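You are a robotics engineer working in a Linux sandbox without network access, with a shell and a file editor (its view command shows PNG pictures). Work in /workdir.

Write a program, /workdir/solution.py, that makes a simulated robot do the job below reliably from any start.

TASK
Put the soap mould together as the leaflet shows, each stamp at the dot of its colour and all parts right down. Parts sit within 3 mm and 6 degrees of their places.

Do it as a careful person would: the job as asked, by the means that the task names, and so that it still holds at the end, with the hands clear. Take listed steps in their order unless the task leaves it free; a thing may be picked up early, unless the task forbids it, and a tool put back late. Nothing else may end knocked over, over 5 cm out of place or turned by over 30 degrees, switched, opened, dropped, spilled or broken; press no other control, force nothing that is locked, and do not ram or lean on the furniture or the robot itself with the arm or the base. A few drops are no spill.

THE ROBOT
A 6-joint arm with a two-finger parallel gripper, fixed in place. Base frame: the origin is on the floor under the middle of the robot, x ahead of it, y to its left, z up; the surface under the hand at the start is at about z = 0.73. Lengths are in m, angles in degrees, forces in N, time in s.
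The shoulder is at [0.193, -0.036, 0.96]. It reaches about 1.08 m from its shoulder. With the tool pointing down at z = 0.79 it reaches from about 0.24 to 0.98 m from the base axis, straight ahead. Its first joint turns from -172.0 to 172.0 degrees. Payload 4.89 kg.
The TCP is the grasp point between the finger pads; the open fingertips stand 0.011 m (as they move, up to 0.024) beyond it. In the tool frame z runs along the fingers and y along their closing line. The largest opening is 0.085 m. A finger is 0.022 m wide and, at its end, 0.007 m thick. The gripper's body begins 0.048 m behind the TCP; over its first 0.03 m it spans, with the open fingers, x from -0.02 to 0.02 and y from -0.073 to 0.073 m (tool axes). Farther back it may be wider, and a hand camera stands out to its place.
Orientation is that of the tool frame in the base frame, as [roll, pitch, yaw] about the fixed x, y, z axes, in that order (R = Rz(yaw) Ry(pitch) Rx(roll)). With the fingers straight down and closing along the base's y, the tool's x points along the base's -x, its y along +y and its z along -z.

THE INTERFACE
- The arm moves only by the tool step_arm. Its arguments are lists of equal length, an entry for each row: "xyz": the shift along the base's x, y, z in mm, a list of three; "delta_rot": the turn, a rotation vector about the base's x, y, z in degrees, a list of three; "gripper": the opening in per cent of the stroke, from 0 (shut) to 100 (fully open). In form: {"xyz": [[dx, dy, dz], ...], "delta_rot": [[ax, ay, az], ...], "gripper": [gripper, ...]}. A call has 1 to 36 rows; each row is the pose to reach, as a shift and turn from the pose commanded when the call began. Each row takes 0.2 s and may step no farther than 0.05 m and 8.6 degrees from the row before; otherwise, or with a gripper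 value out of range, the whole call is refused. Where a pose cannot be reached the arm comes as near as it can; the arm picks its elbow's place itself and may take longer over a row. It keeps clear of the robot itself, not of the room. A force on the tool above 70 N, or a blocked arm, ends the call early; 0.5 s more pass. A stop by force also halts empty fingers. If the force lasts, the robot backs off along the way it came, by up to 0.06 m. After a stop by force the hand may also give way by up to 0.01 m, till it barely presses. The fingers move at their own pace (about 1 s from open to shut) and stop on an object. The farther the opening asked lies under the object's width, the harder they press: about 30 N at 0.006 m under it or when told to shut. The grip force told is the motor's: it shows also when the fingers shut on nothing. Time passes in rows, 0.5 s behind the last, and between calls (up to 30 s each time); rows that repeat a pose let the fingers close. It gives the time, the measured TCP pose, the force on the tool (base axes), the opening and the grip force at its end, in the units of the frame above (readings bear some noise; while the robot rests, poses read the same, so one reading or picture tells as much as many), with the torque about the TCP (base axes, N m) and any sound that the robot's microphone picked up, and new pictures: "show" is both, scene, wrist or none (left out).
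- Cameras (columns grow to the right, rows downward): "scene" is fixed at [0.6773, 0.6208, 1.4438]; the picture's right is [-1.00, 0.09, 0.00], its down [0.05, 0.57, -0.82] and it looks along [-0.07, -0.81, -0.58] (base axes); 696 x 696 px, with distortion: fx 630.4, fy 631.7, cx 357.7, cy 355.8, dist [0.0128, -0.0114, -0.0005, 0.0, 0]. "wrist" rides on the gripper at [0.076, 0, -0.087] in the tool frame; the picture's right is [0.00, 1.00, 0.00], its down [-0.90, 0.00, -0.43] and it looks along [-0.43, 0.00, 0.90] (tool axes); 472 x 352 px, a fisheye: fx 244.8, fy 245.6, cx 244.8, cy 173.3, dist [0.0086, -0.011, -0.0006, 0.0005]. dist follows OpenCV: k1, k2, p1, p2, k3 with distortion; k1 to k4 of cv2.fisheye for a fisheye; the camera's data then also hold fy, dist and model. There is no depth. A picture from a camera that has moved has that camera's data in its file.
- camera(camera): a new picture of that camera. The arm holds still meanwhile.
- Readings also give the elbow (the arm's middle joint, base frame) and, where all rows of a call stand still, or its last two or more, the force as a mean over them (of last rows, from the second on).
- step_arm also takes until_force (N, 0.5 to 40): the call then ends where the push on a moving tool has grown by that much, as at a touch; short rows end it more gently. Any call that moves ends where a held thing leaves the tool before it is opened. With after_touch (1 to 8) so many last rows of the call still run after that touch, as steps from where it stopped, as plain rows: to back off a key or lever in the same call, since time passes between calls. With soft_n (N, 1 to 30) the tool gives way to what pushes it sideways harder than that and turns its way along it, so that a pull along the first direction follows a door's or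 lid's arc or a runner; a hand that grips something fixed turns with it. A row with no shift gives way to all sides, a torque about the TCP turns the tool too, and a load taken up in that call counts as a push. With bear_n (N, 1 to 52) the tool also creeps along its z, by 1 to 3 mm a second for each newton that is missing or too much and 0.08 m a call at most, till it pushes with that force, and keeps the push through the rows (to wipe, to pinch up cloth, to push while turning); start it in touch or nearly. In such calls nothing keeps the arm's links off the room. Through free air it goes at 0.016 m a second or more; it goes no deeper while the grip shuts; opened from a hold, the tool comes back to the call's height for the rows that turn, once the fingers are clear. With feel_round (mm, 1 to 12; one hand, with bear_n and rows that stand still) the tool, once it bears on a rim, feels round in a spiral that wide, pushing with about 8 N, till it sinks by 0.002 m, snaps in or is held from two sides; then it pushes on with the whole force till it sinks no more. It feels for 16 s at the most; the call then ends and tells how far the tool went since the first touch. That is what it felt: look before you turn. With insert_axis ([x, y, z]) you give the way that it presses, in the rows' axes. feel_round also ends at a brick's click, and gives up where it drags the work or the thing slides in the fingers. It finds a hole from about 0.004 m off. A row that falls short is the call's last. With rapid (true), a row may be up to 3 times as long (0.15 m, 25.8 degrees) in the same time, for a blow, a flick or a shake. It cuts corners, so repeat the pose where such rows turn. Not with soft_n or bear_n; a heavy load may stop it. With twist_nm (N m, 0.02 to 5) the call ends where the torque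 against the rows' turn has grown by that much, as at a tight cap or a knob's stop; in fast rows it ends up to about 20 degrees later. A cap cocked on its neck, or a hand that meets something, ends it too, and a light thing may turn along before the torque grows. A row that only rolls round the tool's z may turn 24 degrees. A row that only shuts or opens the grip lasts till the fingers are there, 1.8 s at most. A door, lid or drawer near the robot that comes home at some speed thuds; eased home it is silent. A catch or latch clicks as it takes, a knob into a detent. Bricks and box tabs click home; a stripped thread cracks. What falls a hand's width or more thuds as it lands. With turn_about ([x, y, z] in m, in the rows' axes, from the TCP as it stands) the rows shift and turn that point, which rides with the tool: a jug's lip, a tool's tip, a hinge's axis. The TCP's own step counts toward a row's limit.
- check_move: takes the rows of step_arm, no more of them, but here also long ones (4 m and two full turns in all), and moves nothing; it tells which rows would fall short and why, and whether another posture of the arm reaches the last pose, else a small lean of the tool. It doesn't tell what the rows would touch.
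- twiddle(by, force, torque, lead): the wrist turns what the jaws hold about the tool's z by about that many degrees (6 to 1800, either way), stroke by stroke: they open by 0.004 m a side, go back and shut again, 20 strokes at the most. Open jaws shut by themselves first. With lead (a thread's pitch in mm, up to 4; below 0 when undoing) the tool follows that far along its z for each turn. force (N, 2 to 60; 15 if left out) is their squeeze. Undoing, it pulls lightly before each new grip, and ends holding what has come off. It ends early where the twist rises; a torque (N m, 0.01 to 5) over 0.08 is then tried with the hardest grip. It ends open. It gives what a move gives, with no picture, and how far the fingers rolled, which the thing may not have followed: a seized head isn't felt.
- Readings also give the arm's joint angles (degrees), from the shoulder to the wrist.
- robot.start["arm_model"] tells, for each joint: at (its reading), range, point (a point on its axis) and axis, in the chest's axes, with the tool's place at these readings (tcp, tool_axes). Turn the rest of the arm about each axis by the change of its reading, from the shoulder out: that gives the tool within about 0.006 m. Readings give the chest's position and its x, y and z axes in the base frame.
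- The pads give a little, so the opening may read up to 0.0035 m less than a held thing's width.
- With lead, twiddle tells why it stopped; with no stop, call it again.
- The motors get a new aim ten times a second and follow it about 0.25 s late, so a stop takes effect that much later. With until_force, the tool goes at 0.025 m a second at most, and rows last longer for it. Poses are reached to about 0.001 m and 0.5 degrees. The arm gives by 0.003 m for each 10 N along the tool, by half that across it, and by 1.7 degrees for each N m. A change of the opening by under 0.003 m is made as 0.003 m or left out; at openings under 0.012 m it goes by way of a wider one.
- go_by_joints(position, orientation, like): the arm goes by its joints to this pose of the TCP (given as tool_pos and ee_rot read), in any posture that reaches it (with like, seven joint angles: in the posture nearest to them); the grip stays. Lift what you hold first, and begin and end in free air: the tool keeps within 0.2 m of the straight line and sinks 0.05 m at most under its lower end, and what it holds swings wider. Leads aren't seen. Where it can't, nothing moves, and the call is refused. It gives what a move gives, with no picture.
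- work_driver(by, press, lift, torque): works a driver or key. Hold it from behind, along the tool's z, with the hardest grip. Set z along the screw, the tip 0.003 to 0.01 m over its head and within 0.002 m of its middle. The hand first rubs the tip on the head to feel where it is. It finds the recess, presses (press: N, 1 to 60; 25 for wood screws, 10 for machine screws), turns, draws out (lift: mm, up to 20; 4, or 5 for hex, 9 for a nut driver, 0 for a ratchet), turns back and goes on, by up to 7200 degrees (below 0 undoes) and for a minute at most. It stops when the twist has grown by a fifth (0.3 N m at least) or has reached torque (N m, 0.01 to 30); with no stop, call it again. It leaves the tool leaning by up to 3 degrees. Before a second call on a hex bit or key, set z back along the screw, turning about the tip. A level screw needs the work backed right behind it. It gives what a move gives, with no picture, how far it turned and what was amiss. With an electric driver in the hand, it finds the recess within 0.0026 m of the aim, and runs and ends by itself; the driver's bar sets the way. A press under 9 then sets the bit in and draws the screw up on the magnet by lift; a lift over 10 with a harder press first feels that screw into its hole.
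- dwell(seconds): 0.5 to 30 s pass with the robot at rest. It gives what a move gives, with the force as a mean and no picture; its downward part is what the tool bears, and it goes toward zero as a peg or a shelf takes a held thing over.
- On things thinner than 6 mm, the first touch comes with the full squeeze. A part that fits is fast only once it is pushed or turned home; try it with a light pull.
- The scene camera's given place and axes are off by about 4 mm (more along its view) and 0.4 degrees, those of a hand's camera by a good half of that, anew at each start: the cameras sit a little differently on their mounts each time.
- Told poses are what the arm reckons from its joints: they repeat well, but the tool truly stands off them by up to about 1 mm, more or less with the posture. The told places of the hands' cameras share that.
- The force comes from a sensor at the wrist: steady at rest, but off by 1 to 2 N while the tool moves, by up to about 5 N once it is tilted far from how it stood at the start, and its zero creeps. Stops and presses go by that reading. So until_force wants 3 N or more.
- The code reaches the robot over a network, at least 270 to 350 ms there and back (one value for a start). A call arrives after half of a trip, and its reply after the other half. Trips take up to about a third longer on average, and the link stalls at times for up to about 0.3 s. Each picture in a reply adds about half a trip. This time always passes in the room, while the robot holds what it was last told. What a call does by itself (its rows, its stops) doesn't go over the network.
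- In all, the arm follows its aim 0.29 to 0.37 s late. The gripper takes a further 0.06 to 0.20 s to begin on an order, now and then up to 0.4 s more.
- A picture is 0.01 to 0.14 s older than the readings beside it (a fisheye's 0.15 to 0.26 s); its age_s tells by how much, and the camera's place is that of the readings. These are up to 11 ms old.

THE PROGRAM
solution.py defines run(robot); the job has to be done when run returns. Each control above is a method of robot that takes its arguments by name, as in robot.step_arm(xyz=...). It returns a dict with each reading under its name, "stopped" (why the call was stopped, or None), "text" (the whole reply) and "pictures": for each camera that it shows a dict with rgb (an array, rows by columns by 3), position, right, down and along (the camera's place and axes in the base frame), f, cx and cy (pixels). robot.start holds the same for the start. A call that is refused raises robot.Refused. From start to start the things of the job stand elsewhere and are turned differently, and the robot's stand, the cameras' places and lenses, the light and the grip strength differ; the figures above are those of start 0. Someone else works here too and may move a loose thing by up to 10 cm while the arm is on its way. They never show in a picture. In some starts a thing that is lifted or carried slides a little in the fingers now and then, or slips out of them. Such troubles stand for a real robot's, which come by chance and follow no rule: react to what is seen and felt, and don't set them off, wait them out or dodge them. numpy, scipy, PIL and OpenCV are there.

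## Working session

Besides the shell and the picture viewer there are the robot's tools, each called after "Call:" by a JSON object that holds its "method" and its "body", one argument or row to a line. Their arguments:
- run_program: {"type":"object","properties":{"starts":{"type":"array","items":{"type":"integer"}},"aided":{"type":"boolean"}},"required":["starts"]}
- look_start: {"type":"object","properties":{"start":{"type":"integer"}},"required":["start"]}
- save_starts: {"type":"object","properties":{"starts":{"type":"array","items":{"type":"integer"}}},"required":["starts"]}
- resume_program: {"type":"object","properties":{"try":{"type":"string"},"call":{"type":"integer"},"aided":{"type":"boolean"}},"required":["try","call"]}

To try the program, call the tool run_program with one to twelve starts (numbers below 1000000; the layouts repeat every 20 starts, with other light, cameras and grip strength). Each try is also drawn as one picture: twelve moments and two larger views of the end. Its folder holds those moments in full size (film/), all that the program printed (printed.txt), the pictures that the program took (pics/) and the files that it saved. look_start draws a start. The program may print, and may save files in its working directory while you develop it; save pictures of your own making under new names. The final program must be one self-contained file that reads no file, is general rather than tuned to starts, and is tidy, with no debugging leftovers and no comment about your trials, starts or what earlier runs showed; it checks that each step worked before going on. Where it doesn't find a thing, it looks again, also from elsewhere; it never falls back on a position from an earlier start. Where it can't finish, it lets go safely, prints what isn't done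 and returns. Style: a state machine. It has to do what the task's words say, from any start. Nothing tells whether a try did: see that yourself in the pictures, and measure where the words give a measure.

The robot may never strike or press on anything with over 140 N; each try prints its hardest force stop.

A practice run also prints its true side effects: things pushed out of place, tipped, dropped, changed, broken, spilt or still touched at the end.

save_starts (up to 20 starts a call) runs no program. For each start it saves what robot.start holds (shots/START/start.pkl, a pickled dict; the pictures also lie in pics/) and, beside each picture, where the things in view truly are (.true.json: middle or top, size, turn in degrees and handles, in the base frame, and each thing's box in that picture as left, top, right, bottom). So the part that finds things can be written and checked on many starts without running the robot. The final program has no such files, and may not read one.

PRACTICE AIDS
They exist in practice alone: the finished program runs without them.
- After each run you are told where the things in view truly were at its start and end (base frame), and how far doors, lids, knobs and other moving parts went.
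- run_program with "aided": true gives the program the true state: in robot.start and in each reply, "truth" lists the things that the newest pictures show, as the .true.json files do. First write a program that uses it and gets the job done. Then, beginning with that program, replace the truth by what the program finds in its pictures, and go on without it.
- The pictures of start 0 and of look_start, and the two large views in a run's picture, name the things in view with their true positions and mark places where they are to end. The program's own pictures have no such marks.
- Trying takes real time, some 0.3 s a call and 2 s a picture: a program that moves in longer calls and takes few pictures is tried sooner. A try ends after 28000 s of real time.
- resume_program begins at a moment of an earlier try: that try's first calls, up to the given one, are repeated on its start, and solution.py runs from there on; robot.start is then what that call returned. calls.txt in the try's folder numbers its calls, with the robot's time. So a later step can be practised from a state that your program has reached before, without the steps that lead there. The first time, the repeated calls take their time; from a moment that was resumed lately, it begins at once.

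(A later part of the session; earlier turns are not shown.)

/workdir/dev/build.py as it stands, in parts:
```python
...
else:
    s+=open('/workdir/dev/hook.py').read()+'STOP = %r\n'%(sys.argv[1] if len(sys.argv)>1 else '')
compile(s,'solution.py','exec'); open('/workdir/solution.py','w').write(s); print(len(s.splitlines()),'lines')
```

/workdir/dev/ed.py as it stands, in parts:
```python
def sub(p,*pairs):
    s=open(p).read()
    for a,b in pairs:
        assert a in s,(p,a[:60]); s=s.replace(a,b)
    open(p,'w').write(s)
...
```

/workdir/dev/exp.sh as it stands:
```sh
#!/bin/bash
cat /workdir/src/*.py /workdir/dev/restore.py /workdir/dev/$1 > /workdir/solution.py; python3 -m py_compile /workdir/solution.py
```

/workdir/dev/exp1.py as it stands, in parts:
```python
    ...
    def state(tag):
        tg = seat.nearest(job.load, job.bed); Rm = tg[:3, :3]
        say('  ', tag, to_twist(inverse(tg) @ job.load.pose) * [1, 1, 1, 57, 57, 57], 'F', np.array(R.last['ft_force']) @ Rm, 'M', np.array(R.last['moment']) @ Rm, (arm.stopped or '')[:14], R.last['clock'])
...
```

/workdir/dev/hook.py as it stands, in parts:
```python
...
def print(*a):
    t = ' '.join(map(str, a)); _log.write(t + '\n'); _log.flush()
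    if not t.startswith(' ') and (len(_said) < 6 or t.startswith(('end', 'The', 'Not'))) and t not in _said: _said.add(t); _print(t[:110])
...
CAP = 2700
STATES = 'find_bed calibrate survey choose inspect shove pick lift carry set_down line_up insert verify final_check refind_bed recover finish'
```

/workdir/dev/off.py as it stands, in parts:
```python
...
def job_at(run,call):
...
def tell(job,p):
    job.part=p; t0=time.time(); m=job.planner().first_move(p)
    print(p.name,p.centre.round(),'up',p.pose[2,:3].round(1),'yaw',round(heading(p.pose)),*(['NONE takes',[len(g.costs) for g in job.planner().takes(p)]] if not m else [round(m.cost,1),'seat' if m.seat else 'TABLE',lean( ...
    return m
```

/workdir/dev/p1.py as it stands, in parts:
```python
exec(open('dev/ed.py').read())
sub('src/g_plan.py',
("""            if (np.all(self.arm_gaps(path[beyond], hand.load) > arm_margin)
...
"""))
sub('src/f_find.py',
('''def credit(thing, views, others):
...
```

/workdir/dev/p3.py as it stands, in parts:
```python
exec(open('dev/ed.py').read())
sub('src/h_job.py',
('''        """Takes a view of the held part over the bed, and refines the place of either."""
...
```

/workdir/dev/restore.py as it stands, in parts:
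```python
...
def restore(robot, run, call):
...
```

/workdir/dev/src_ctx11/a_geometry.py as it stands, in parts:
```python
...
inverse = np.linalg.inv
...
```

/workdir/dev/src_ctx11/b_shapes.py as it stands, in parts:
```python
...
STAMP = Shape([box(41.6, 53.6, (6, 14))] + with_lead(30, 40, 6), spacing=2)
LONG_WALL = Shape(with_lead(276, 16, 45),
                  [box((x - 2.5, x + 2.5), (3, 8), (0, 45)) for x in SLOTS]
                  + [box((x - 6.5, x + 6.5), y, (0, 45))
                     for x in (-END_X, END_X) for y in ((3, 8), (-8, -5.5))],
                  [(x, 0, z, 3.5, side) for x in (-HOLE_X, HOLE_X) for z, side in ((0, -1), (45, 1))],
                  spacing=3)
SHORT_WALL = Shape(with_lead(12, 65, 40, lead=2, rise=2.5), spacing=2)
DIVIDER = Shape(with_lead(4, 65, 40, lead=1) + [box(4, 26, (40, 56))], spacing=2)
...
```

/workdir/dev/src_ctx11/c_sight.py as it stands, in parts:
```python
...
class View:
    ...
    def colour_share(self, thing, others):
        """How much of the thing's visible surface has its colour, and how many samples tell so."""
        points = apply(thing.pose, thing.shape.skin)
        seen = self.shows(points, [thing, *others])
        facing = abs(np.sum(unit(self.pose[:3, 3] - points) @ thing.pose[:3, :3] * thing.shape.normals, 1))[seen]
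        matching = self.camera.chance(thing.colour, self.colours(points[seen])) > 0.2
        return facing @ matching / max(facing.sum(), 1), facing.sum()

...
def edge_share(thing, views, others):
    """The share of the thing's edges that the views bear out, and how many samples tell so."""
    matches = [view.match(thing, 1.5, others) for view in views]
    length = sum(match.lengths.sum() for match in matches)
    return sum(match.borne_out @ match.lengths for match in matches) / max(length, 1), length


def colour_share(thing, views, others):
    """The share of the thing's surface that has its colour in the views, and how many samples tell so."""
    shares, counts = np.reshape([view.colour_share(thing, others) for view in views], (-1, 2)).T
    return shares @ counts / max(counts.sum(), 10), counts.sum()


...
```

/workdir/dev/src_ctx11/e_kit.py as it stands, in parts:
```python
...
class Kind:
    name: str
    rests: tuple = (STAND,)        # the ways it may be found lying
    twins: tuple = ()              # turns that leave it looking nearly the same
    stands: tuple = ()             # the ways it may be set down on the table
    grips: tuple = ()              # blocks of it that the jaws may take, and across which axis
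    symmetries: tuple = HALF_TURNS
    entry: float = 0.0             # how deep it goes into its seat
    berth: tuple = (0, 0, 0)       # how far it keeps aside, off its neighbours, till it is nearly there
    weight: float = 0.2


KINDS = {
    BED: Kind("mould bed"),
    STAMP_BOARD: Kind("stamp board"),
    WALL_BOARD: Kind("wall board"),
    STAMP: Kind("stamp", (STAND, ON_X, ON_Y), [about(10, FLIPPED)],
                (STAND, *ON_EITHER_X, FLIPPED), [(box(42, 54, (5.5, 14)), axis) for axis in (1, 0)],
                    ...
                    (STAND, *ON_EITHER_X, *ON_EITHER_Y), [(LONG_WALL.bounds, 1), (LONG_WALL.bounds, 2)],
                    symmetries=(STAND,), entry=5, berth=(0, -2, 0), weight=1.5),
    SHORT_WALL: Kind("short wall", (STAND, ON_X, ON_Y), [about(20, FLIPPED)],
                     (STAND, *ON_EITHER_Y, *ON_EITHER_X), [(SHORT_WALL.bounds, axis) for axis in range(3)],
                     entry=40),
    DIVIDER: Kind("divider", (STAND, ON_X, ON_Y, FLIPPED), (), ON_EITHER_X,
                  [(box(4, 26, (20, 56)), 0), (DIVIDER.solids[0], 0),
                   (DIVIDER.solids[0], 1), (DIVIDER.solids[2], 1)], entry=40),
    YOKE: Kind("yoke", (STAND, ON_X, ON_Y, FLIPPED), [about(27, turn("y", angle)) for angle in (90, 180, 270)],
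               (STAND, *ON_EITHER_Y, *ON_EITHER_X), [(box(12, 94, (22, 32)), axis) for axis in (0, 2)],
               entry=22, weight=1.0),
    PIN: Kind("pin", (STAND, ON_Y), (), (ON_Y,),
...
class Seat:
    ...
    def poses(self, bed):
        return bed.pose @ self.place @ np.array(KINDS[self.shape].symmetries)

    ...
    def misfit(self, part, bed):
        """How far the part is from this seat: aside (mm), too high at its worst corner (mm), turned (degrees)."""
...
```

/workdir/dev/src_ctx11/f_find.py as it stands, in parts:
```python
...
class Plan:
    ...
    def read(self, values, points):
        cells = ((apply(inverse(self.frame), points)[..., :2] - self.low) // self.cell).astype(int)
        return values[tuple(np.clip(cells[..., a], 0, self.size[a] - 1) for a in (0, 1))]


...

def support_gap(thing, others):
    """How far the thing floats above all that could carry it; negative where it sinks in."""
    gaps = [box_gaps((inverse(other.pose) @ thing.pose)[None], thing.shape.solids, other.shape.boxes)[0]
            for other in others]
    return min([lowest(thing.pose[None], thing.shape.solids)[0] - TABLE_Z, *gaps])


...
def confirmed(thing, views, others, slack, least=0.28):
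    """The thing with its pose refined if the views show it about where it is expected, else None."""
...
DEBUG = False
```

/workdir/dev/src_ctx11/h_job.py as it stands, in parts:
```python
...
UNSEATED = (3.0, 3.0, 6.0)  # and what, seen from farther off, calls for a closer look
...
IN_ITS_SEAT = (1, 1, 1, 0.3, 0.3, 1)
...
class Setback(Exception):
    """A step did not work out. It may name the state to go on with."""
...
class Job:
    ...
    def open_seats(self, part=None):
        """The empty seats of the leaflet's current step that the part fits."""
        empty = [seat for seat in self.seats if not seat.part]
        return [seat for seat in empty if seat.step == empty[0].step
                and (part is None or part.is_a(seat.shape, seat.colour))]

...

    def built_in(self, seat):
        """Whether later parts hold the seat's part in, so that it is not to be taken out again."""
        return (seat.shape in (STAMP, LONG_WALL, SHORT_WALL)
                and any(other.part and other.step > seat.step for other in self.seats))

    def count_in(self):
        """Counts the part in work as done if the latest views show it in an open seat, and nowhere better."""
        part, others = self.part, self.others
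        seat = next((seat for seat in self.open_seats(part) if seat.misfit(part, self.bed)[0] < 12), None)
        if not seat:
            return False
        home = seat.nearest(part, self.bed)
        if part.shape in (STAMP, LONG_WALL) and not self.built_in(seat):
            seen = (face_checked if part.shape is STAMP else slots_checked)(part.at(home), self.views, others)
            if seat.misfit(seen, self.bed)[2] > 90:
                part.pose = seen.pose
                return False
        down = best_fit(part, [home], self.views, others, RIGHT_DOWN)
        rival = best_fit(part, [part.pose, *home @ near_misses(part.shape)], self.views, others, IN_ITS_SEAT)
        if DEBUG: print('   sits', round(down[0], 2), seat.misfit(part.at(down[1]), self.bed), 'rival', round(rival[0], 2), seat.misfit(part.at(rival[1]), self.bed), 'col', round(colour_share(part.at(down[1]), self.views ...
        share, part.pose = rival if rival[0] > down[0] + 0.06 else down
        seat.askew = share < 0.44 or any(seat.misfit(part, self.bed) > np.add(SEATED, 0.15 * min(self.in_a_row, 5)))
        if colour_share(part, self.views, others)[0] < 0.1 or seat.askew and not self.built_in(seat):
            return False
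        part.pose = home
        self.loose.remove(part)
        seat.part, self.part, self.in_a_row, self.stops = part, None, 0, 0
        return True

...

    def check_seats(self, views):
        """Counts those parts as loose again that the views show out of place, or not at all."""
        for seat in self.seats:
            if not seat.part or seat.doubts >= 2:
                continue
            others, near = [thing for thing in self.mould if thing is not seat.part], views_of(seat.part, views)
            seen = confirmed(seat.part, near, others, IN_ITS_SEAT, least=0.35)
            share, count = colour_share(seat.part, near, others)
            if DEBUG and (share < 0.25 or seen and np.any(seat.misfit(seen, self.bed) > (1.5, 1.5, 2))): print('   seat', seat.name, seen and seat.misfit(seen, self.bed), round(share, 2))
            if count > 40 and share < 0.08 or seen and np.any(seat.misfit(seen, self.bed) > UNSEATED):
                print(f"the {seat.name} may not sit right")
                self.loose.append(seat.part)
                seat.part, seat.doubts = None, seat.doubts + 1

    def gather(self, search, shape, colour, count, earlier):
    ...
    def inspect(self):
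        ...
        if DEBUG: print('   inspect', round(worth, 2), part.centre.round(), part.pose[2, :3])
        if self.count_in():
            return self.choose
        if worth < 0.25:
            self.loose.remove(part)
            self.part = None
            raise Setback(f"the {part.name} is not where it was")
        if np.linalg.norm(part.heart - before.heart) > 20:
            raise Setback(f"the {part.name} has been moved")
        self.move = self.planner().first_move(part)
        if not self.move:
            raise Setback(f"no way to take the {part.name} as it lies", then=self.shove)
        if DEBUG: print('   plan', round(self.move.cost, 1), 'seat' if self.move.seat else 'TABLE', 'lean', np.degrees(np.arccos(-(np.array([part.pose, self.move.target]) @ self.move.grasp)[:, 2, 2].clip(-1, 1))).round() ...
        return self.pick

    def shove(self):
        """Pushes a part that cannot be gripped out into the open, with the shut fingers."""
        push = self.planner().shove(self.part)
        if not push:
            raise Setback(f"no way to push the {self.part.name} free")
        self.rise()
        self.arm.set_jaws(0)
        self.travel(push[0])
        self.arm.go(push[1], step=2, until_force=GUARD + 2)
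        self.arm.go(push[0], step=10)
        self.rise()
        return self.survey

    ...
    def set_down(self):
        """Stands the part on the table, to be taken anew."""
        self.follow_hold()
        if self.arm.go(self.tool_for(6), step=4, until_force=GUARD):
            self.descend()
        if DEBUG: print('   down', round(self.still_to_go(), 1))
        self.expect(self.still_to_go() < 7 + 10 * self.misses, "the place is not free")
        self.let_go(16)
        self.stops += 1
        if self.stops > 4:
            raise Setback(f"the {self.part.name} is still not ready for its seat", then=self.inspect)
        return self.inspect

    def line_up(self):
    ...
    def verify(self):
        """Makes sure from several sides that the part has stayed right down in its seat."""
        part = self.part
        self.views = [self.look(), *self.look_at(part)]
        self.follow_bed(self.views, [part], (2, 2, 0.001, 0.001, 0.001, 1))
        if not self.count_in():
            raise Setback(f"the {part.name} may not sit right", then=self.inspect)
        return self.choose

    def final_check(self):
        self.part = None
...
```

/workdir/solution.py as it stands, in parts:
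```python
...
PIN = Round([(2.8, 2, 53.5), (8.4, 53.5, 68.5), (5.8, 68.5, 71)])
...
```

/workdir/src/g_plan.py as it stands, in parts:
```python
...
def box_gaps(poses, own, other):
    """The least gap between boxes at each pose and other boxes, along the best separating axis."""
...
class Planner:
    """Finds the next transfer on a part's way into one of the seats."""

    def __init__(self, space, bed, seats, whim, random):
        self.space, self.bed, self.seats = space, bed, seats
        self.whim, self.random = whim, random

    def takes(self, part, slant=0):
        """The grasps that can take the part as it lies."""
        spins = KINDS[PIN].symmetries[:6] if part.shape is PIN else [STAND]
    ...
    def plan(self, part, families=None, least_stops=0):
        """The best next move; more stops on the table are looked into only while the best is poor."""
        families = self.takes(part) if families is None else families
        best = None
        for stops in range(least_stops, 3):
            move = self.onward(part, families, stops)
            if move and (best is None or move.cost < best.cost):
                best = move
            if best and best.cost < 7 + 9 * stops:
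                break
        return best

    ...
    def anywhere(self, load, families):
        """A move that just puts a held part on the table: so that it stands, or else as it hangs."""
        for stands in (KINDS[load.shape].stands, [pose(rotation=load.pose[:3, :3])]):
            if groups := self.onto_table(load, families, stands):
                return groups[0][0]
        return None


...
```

```bash
cd /workdir; grep -n "def count_in" -A26 src/h_job.py | cut -c1-200 | grep -n DEBUG; python3 - <<'EOF'
exec(open('dev/ed.py').read())
sub('src/e_kit.py',
('''    weight: float = 0.2
''','''    weight: float = 0.2
    faintest: float = 0.15         # how plainly it shows in its seat at the least: edge share times colour share
'''),
("berth=(0, -2, 0), weight=1.5),","berth=(0, -2, 0), weight=1.5, faintest=0.28),"),
('''for axis in range(3)],
                     entry=40),''','''for axis in range(3)],
                     entry=40, faintest=0.03),'''),
("(DIVIDER.solids[2], 1)], entry=40),","(DIVIDER.solids[2], 1)], entry=40, faintest=0.06),"),
("entry=22, weight=1.0),","entry=22, weight=1.0, faintest=0.28),"))
sub('src/f_find.py',
('''def support_gap(thing, others):''','''def plainness(thing, views, others):
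    """How plainly the views show a seated part, against the least to be expected of it."""
    return edge_share(thing, views, others)[0] * colour_share(thing, views, others)[0] / KINDS[thing.shape].faintest


def support_gap(thing, others):'''))
sub('src/g_plan.py',
('''        families = self.takes(part) if families is None else families
        best = None
''','''        families = self.takes(part) if families is None else families
        if not self.seats:
            return self.anywhere(part, families)
        best = None
'''),
('''"""Finds the next transfer on a part's way into one of the seats."""''','''"""Finds the next transfer on a part's way into one of the seats; without seats, the part is put aside."""'''),
('''"""A move that just puts a held part on the table: so that it stands, or else as it hangs."""''','''"""A move that just puts a part on the table: so that it stands, or else turned as it is."""'''))
sub('src/h_job.py',
('''    def built_in(self, seat):
        """Whether later parts hold the seat's part in, so that it is not to be taken out again."""
        return (seat.shape in (STAMP, LONG_WALL, SHORT_WALL)
                and any(other.part and other.step > seat.step for other in self.seats))
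''','''    def in_the_way(self, seat):
        """The parts of later steps that are in, over or against the seat."""
        later, back = [other.shape for other in self.seats if other.step > seat.step], inverse(seat.poses(self.bed))
        return [thing for thing in self.mould + self.loose
                if thing.shape in later and box_gaps(back @ thing.pose, thing.shape.solids, seat.shape.solids)[0] < 3]

    def built_in(self, seat):
        """Whether later parts hold the seat's part in, so that it is not to be taken out again."""
        return any(thing in self.mould for thing in self.in_the_way(seat))

    def count_out(self, seat):
        self.loose.append(seat.part)
        seat.part = None
'''),
("if colour_share(part, self.views, others)[0] < 0.1 or seat.askew","if plainness(part, self.views, others) < 0.5 or seat.askew"),
('''    def check_seats(self, views):
        """Counts those parts as loose again that the views show out of place, or not at all."""''','''    def check_seats(self, views, measure=True):
        """Counts those parts as loose again that the views do not show, or that are measured out of place."""'''),
('''            seen = confirmed(seat.part, near, others, IN_ITS_SEAT, least=0.35)
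            share, count = colour_share(seat.part, near, others)
            if DEBUG and (share < 0.25 or seen and np.any(seat.misfit(seen, self.bed) > (1.5, 1.5, 2))): print('   seat', seat.name, seen and seat.misfit(seen, self.bed), round(share, 2))
            if count > 40 and share < 0.08 or seen and np.any(seat.misfit(seen, self.bed) > UNSEATED):
                print(f"the {seat.name} may not sit right")
                self.loose.append(seat.part)
                seat.part, seat.doubts = None, seat.doubts + 1
''','''            gone = colour_share(seat.part, near, others)[1] > 40 and plainness(seat.part, near, others) < 1
            seen = measure and confirmed(seat.part, near, others, IN_ITS_SEAT, least=0.35)
            if DEBUG and (gone or seen and np.any(seat.misfit(seen, self.bed) > (1.5, 1.5, 2))): print('   seat', seat.name, seen and seat.misfit(seen, self.bed), round(plainness(seat.part, near, others), 2))
            if gone or seen and np.any(seat.misfit(seen, self.bed) > UNSEATED):
                print(f"the {seat.name} may not sit right")
                self.count_out(seat)
                seat.doubts += 1
'''),
('''            raise Setback(f"the {part.name} has been moved")
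''','''            raise Setback(f"the {part.name} has been moved")
        if any(map(self.in_the_way, self.open_seats(part))):
            raise Setback(f"the {part.name}'s seat is not free", then=self.make_way)
'''),
('''    def shove(self):
''','''    def make_way(self):
        """Takes up the uppermost of the parts that keep the one in work from its seat, to put it aside."""
        seat = next(filter(self.in_the_way, self.open_seats(self.part)))
        while seat and self.in_the_way(seat):
            self.part = self.in_the_way(seat)[-1]
            seat = next((other for other in self.seats if other.part is self.part), None)
        if seat:
            self.count_out(seat)
        return self.inspect

    def shove(self):
'''),
('''        if self.stops > 4:
            raise Setback(f"the {self.part.name} is still not ready for its seat", then=self.inspect)
        return self.inspect
''','''        following = self.inspect if self.open_seats(self.part) and not self.misses else self.survey
        if self.stops > 4:
            raise Setback(f"the {self.part.name} is still not ready for its seat", then=following)
        return following
'''),
('''        """Makes sure from several sides that the part has stayed right down in its seat."""''','''        """Makes sure from several sides that the part is right down in its seat, and that the others are there."""'''),
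('''            raise Setback(f"the {part.name} may not sit right", then=self.inspect)
        return self.choose
''','''            raise Setback(f"the {part.name} may not sit right", then=self.inspect)
        self.check_seats(self.views, measure=False)
        return self.choose
'''))
s=open('dev/hook.py').read().replace('inspect shove','inspect make_way shove'); open('dev/hook.py','w').write(s)
EOF
cat > dev/t_way.py <<'EOF'
exec(open('/workdir/dev/off.py').read())
job=job_at('027_start132',374)
for s in job.seats: print(s.name,bool(s.part),[t.name for t in job.in_the_way(s)])
job.count_out(job.seats[5]); job.part=job.loose[-1]; job.make_way(); print(job.part.name,job.part.centre)
m=tell(job,job.part)
job.seats[5].part=next(t for t in job.loose if t.shape is LONG_WALL); job.loose.remove(job.seats[5].part)
job.part.pose=m.target; tell(job,job.part)
job=job_at('027_start132',680)
for s in job.seats: print(s.name,bool(s.part),[t.name for t in job.in_the_way(s)])
EOF
python3 dev/t_way.py
```

```text
15:131-        if DEBUG: print('   sits', round(down[0], 2), seat.misfit(part.at(down[1]), self.bed), 'rival', round(rival[0], 2), seat.misfit(part.at(rival[1]), self.bed), 'col', round(colour_share(part
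purple stamp True ['long wall', 'long wall']
green stamp True ['long wall', 'long wall']
yellow stamp True ['long wall', 'long wall']
pink stamp True ['long wall', 'long wall']
long wall True ['pin', 'pin']
long wall True ['pin']
pin True []
pin True []
pin False []
pin True []
short wall False []
short wall False []
divider False []
divider False []
divider False []
yoke False []
yoke False []
pin [ 562.89 -538.61  775.  ]
pin [ 563. -539.  775.] up [-0.  0.  1.] yaw -48 11.4 TABLE 45 45 grasp at [ 0. 17. 83.] w 16.8 slant 0 to [ 534. -467.  738.] [0. 1. 0.] 2.2s
pin [ 510. -439.  738.] up [0. 1. 0.] yaw -138 16.2 seat 45 45 grasp at [ 0. 17. 83.] w 16.8 slant 0 to [ 563. -539.  738.] [ 0. -0.  1.] 48.0s
purple stamp True ['long wall', 'long wall', 'short wall', 'divider']
green stamp True ['long wall', 'long wall', 'divider', 'divider']
yellow stamp True ['long wall', 'long wall', 'divider', 'divider']
pink stamp True ['long wall', 'long wall', 'short wall', 'divider']
long wall True ['pin', 'pin', 'short wall', 'short wall', 'divider', 'divider', 'divider', 'yoke', 'yoke']
long wall True ['pin', 'pin', 'short wall', 'short wall', 'divider', 'divider', 'divider', 'yoke', 'yoke']
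pin True []
pin True []
pin True []
pin True []
short wall True ['yoke']
short wall True ['yoke']
divider True []
divider True []
divider True []
yoke True []
yoke True []
```

```bash
cd /workdir; cat > dev/exp5.py <<'EOF'
def run(robot):
    global print
    say, log = print, open('log.txt', 'w')
    def print(*a): log.write(' '.join(map(str, a)) + '\n'); log.flush()
    job = restore(robot, '027_start132', 368); state = job.verify
    for i in range(110):
        print(' >', state.__name__, job.part.name if job.part else '')
        try: state = state()
        except Setback as e:
            print('SETBACK', e); say(str(e)[:90]); job.in_a_row += 1; job.misses += 1; state = e.then or job.recover
        if sum(t.shape is LONG_WALL for t in job.mould) == 2 and sum(t.shape is PIN for t in job.mould) == 4: break
EOF
sed -i 's/    say, log = print, open/    import builtins; say, log = builtins.print, open/' dev/exp5.py; bash dev/exp.sh exp5.py; sed -n 366,370p runs/027_start132/calls.txt
```

```text
366 847.9 s step_arm
367 849.5 s step_arm
368 851.3 s step_arm
369 851.7 s camera
370 854.1 s step_arm
```

Call:
{"method": "resume_program", "body": {
  "try": "027_start132",
  "call": 368,
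  "aided": true
}}

```text
start 132: the program ran to its end; ended at 1881 s after 406 calls; force stops 0; side effects: none; picture: runs/028_start132/film.png
truly, at the start (base frame, m): soap mould bed middle [0.68, -0.486, 0.741], turned -137.0 degrees; purple soap stamp middle [0.339, -0.619, 0.749], turned -70.0 degrees; green soap stamp middle [0.379, -0.497, 0.747], turned 45.0 degrees; yellow soap stamp middle [0.465, -0.575, 0.749], turned 134.0 degrees; pink soap stamp middle [0.27, -0.581, 0.74], turned 115.0 degrees; long mould wall middle [1.015, -0.138, 0.745], turned 117.0 degrees; short mould wall middle [0.872, -0.289, 0.762], turned -65.0 degrees; brass yoke middle [0.79, -0.225, 0.758], turned -157.0 degrees; long mould wall middle [0.899, -0.213, 0.764], turned -45.0 degrees; short mould wall middle [0.828, -0.385, 0.742], turned -135.0 degrees; brass yoke middle [0.683, -0.254, 0.746], turned 50.0 degrees; white divider middle [0.509, -0.643, 0.77], turned -135.0 degrees; white divider middle [0.463, -0.689, 0.77], turned -135.0 degrees; white divider middle [0.417, -0.735, 0.77], turned -135.0 degrees; red locking pin middle [0.577, -0.688, 0.777], turned -135.0 degrees; red locking pin middle [0.539, -0.727, 0.777], turned -135.0 degrees
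truly, at the end (base frame, m): soap mould bed middle [0.679, -0.483, 0.741], turned -138.0 degrees; purple soap stamp middle [0.733, -0.435, 0.754], turned 42.0 degrees; green soap stamp middle [0.697, -0.467, 0.754], turned -139.0 degrees; yellow soap stamp middle [0.661, -0.499, 0.754], turned -138.0 degrees; pink soap stamp middle [0.625, -0.532, 0.754], turned -138.0 degrees; long mould wall middle [0.703, -0.509, 0.769], turned 42.0 degrees; long mould wall middle [0.655, -0.456, 0.769], turned -138.0 degrees; short mould wall middle [0.828, -0.385, 0.742], turned -135.0 degrees; brass yoke middle [0.683, -0.254, 0.746], turned 50.0 degrees; white divider middle [0.509, -0.643, 0.77], turned -135.0 degrees; white divider middle [0.463, -0.689, 0.77], turned -135.0 degrees; white divider middle [0.417, -0.736, 0.77], turned -135.0 degrees; red locking pin middle [0.563, -0.539, 0.773], turned 15.0 degrees; red locking pin middle [0.611, -0.592, 0.773], turned -105.0 degrees; stamp board middle [0.431, -0.658, 0.748], turned -135.0 degrees; soap mould leaflet middle [0.923, -0.736, 0.863], turned -121.0 degrees
the long wall has been moved
the long wall's seat is not free
the long wall is not where it was
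the long wall is not where it was
the long wall is not where it was
the long wall is not where it was
```

```bash
cd /workdir && wc -l src/* && cat runs/028_start132/log.txt | head -150
```

```text
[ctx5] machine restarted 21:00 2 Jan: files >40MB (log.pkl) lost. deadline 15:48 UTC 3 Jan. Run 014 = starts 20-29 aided
[ctx6] 014: "pin is not where it was" were FALSE alarms (same place after); 14 deg pin tilts in rack were false fits -> lifting along them levered the board. log.pkl now in chunks log0.pkl, log1.pkl ...
[ctx6] run 015 = 31 32 33 35 37 38 39 43 46 49 aided (slanted fetch, best_fit, H0 hold)
[ctx7] 015 causes: false HELD swings on edge-on dividers (wedged, pushed walls apart); wall twin test from bad fit; table mask cut at far end; route vs plan mismatch. old src dev/src_ctx6. dev/judge.py RUN.., dev/t_slide.py
[ctx7] done: Table outline, board ground contrast, arm_gaps relative margin, _spots with edge room. dev/off.py job_at(run,call), tell(job,part)
[ctx8] done: motion_evidence hold tracking, slots_checked, count_in share>=.44, built_in, finish state. dev/mk_insp.py+eps.py (episodes). run 016 = 66 51 52 53 63 55 57 69 59 58 aided
[ctx8] 016: 7/10 ok; fail 52 (find_bed no free way), 58 (short wall), 59 (yoke no way)
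[ctx9] old src in dev/src_ctx8; fixing 016 failures (route from unreachable start, sunk fits, insert hops, drag fallback)
[ctx9] solution.py may be an EXPERIMENT (dev/exp2.py): rebuild with dev/build.py
[ctx9] top-press drag does NOT work (018); side shove() written, exp 019: 2nd shove moved yoke, 1st did not
[ctx9] fixed livelock of table stops (Grasps.shortlist, self.stops)
[ctx9] run 020 = 70 74 76 72 78 79 60 64 67 52 aided
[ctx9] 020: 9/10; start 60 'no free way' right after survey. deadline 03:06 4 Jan
[ctx10] old src in dev/src_ctx9; fixing route start-in-tall, levelled support
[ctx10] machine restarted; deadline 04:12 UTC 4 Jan
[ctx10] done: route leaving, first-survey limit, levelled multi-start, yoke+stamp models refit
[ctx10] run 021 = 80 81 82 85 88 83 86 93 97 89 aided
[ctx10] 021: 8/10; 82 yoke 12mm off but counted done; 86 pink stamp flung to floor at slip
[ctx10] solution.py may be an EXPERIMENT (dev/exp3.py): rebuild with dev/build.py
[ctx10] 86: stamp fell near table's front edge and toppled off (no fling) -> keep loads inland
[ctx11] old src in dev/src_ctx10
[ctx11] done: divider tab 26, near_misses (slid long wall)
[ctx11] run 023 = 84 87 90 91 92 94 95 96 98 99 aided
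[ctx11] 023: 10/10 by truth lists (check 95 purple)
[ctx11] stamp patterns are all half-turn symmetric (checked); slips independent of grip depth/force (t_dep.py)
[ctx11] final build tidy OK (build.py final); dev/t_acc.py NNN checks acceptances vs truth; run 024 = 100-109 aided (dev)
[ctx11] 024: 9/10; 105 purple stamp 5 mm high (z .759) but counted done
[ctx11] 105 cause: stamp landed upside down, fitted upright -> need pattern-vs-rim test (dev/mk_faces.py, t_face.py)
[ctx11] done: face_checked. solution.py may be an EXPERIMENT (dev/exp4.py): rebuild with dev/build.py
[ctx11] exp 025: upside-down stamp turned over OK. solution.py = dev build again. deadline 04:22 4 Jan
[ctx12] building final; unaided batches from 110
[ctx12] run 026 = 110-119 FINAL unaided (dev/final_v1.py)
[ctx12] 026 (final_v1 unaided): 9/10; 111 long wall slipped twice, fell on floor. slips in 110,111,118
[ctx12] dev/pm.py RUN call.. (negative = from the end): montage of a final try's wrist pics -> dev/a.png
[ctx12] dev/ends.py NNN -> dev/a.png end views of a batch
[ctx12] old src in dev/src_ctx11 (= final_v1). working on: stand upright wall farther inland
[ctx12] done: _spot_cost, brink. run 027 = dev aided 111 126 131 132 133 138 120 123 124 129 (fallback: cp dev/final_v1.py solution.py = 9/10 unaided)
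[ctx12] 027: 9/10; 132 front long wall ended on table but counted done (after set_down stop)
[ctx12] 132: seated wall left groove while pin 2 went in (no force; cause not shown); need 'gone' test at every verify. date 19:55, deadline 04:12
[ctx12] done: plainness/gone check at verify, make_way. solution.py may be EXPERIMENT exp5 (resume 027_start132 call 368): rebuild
    97 src/a_geometry.py
   172 src/b_shapes.py
   342 src/c_sight.py
   191 src/d_arm.py
   117 src/e_kit.py
   350 src/f_find.py
   436 src/g_plan.py
   629 src/h_job.py
  2334 total
 > verify pin
   bed 0.61 [ 0.3 -0.1  0. ]
   sits 0.23 [ 0.1 -0.   0. ] rival 0.72 [ 1.6  -3.84  0.17] col 0.99
   seat long wall False 0.04
the long wall may not sit right
 > choose 
   costs [-99.7]
 > inspect long wall
   bed 0.75 [0.  0.1 0. ]
   sits 0.19 [0.2  0.   0.27] rival 0.32 [0.9  4.64 0.5 ] col 0.07
   slots [0.43 0.37] [755. 834.] -0.04
   POOR 0.01
    long wall wood 3065 0.59 credit 0.27 fresh 0.69 [ 587.03 -441.92  749.79] [0.   0.49 0.87] 4
    long wall wood 3065 0.62 credit 0.55 fresh 0.77 [ 581.11 -435.84  742.92] [ 0.    0.94 -0.34] 3
    long wall wood 3065 0.65 credit 0.76 fresh 0.78 [ 581.49 -436.39  738.08] [-0.    1.    0.01] 3
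    long wall wood 3065 0.58 credit 0.76 fresh 0.78 [ 581.48 -436.39  738.08] [-0.    1.    0.01] 3
   inspect 0.77 [ 582. -437.  738.] [-0.  1. -0.]
SETBACK the long wall has been moved
 > recover long wall
 > survey long wall
   bed 0.73 [-0.1  0.2 -0.1]
   found 2 17
 > choose 
   costs [38.3]
 > inspect long wall
   slots [0.87 0.81] [1890. 1507.] -0.16
   inspect 0.77 [ 581. -436.  738.] [-0.  1. -0.]
SETBACK the long wall's seat is not free
 > make_way long wall
 > inspect pin
   bed 0.76 [ 0.2 -0.  -0.1]
   inspect 0.65 [ 562. -540.  772.] [-0.  0.  1.]
   plan 9.1 TABLE lean [60. 30.] 
 > pick pin
   near [0.48 1.  ]
   near [0.46 1.  ]
   grip 16.8 16.7 [ 0.4  0.4  0.2  0.2  0.2 -0. ]
 > lift pin
 > carry pin
 > set_down pin
   down 0.3
 > survey pin
   bed 0.72 [-0.1 -0.1  0.2]
   found 2 17
 > choose 
   costs [42.6]
 > inspect long wall
   slots [0.89 0.82] [1863. 1444.] -0.19
   inspect 0.82 [ 581. -436.  738.] [-0.  1. -0.]
   plan 39.1 TABLE lean [46. 46.] 8
 > pick long wall
   near [0.44 0.99]
SETBACK the long wall is not where it was
 > recover long wall
 > survey long wall
   bed 0.74 [ 0. -0. -0.]
   found 2 17
 > choose 
   costs [29.7]
 > inspect long wall
   slots [0.84 0.77] [1728. 1325.] -0.18
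   inspect 0.79 [ 581. -436.  738.] [-0.  1. -0.]
   plan 40.6 TABLE lean [46. 46.] 8
 > pick long wall
   near [0.57 0.99]
SETBACK the long wall is not where it was
 > recover long wall
 > survey long wall
   bed 0.7 [-0.1 -0.1 -0. ]
   found 2 17
 > choose 
   costs [40.1]
 > inspect long wall
   slots [0.85 0.8 ] [1814. 1394.] -0.16
   inspect 0.78 [ 581. -436.  738.] [-0.  1. -0.]
   plan 40.9 TABLE lean [46. 46.] 8
 > pick long wall
   near [0.66 0.99]
SETBACK the long wall is not where it was
 > recover long wall
 > survey long wall
   bed 0.69 [-0.  0. -0.]
   found 2 17
 > choose 
   costs [29.]
 > inspect long wall
   slots [0.87 0.82] [1790. 1376.] -0.17
   inspect 0.81 [ 581. -436.  738.] [-0.  1. -0.]
   plan 39.8 TABLE lean [46. 46.] 8
 > pick long wall
   near [0.53 0.99]
SETBACK the long wall is not where it was
 > recover long wall
 > survey long wall
   bed 0.71 [ 0.2  0.2 -0.1]
   found 2 17
 > choose 
   costs [39.4]
 > inspect long wall
   slots [0.9  0.83] [1842. 1432.] -0.18
   inspect 0.84 [ 581. -437.  738.] [-0.  1. -0.]
   plan 39.4 TABLE lean [46. 46.] -8
 > pick long wall
   near [0.68 0.96]
   near [0.87 0.9 ]
   grip 45.0 46.4 [ 0.2  0.1  0.3  0.   0.2 -0.2]
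 > lift long wall
   HELD 6.3 [  7.3  -0.1   7.2  -4.  -11.9  -0.5]
 > carry long wall
 > set_down long wall
   HELD 8.0 [1.  0.  1.4 0.  5.6 0.1]
   down -4.2
 > inspect long wall
   inspect 0.86 [ 288. -784.  738.] [ 0.  1. -0.]
   plan 15.3 TABLE lean [45. 45.] 
 > pick long wall
   near [0.75 0.99]
   near [0.59 0.98]
   grip 45.0 45.2 [-0.1 -0.3 -0.8 -0.2  0.  -0.4]
 > lift long wall
 > carry long wall
 > set_down long wall
   down 0.2
 > inspect long wall
   POOR 0.49
    long wall wood 1983 0.14 credit 0.12 fresh 0.0 [1051.84  -76.56  756.17] [-0.04  1.    0.09] 2
    long wall wood 1983 0.14 credit 0.04 fresh 0.01 [945.69  -8.14 762.08] [-0.12  0.98  0.16] 2
   inspect 0.5 [ 642. -344.  868.] [-1. -0. -0.]
   plan 5.7 seat lean [60. 30.] 
 > pick long wall
   near [0.67 0.85]
   near [0.78 0.84]
   grip 16.0 16.0 [-0.3  0.1  0.1 -0.2  0.2  0.4]
 > lift long wall
 > carry long wall
 > line_up long wall
   bed 0.76 [ 0.4 -0.4  0. ]
   bed 0.73 [-0.2  0.3  0.1]
 > insert long wall
   bed 0.74 [ 0.3 -0.  -0. ]
   in 5.1 [-0.6 -0.6 -0.4]
   bed 0.75 [-0.  -0.   0.1]
   in 0.9 [0.1 0.1 0.1]
 > verify long wall
   bed 0.71 [-0.4 -0.3 -0.1]
   slots [0.84 0.8 ] [831. 724.] -0.11
   sits 0.85 [0.2  0.   0.14] rival 0.85 [0.31 0.12 0.27] col 0.92
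 > choose 
   costs [ 2.2 15.5]
 > inspect pin
```

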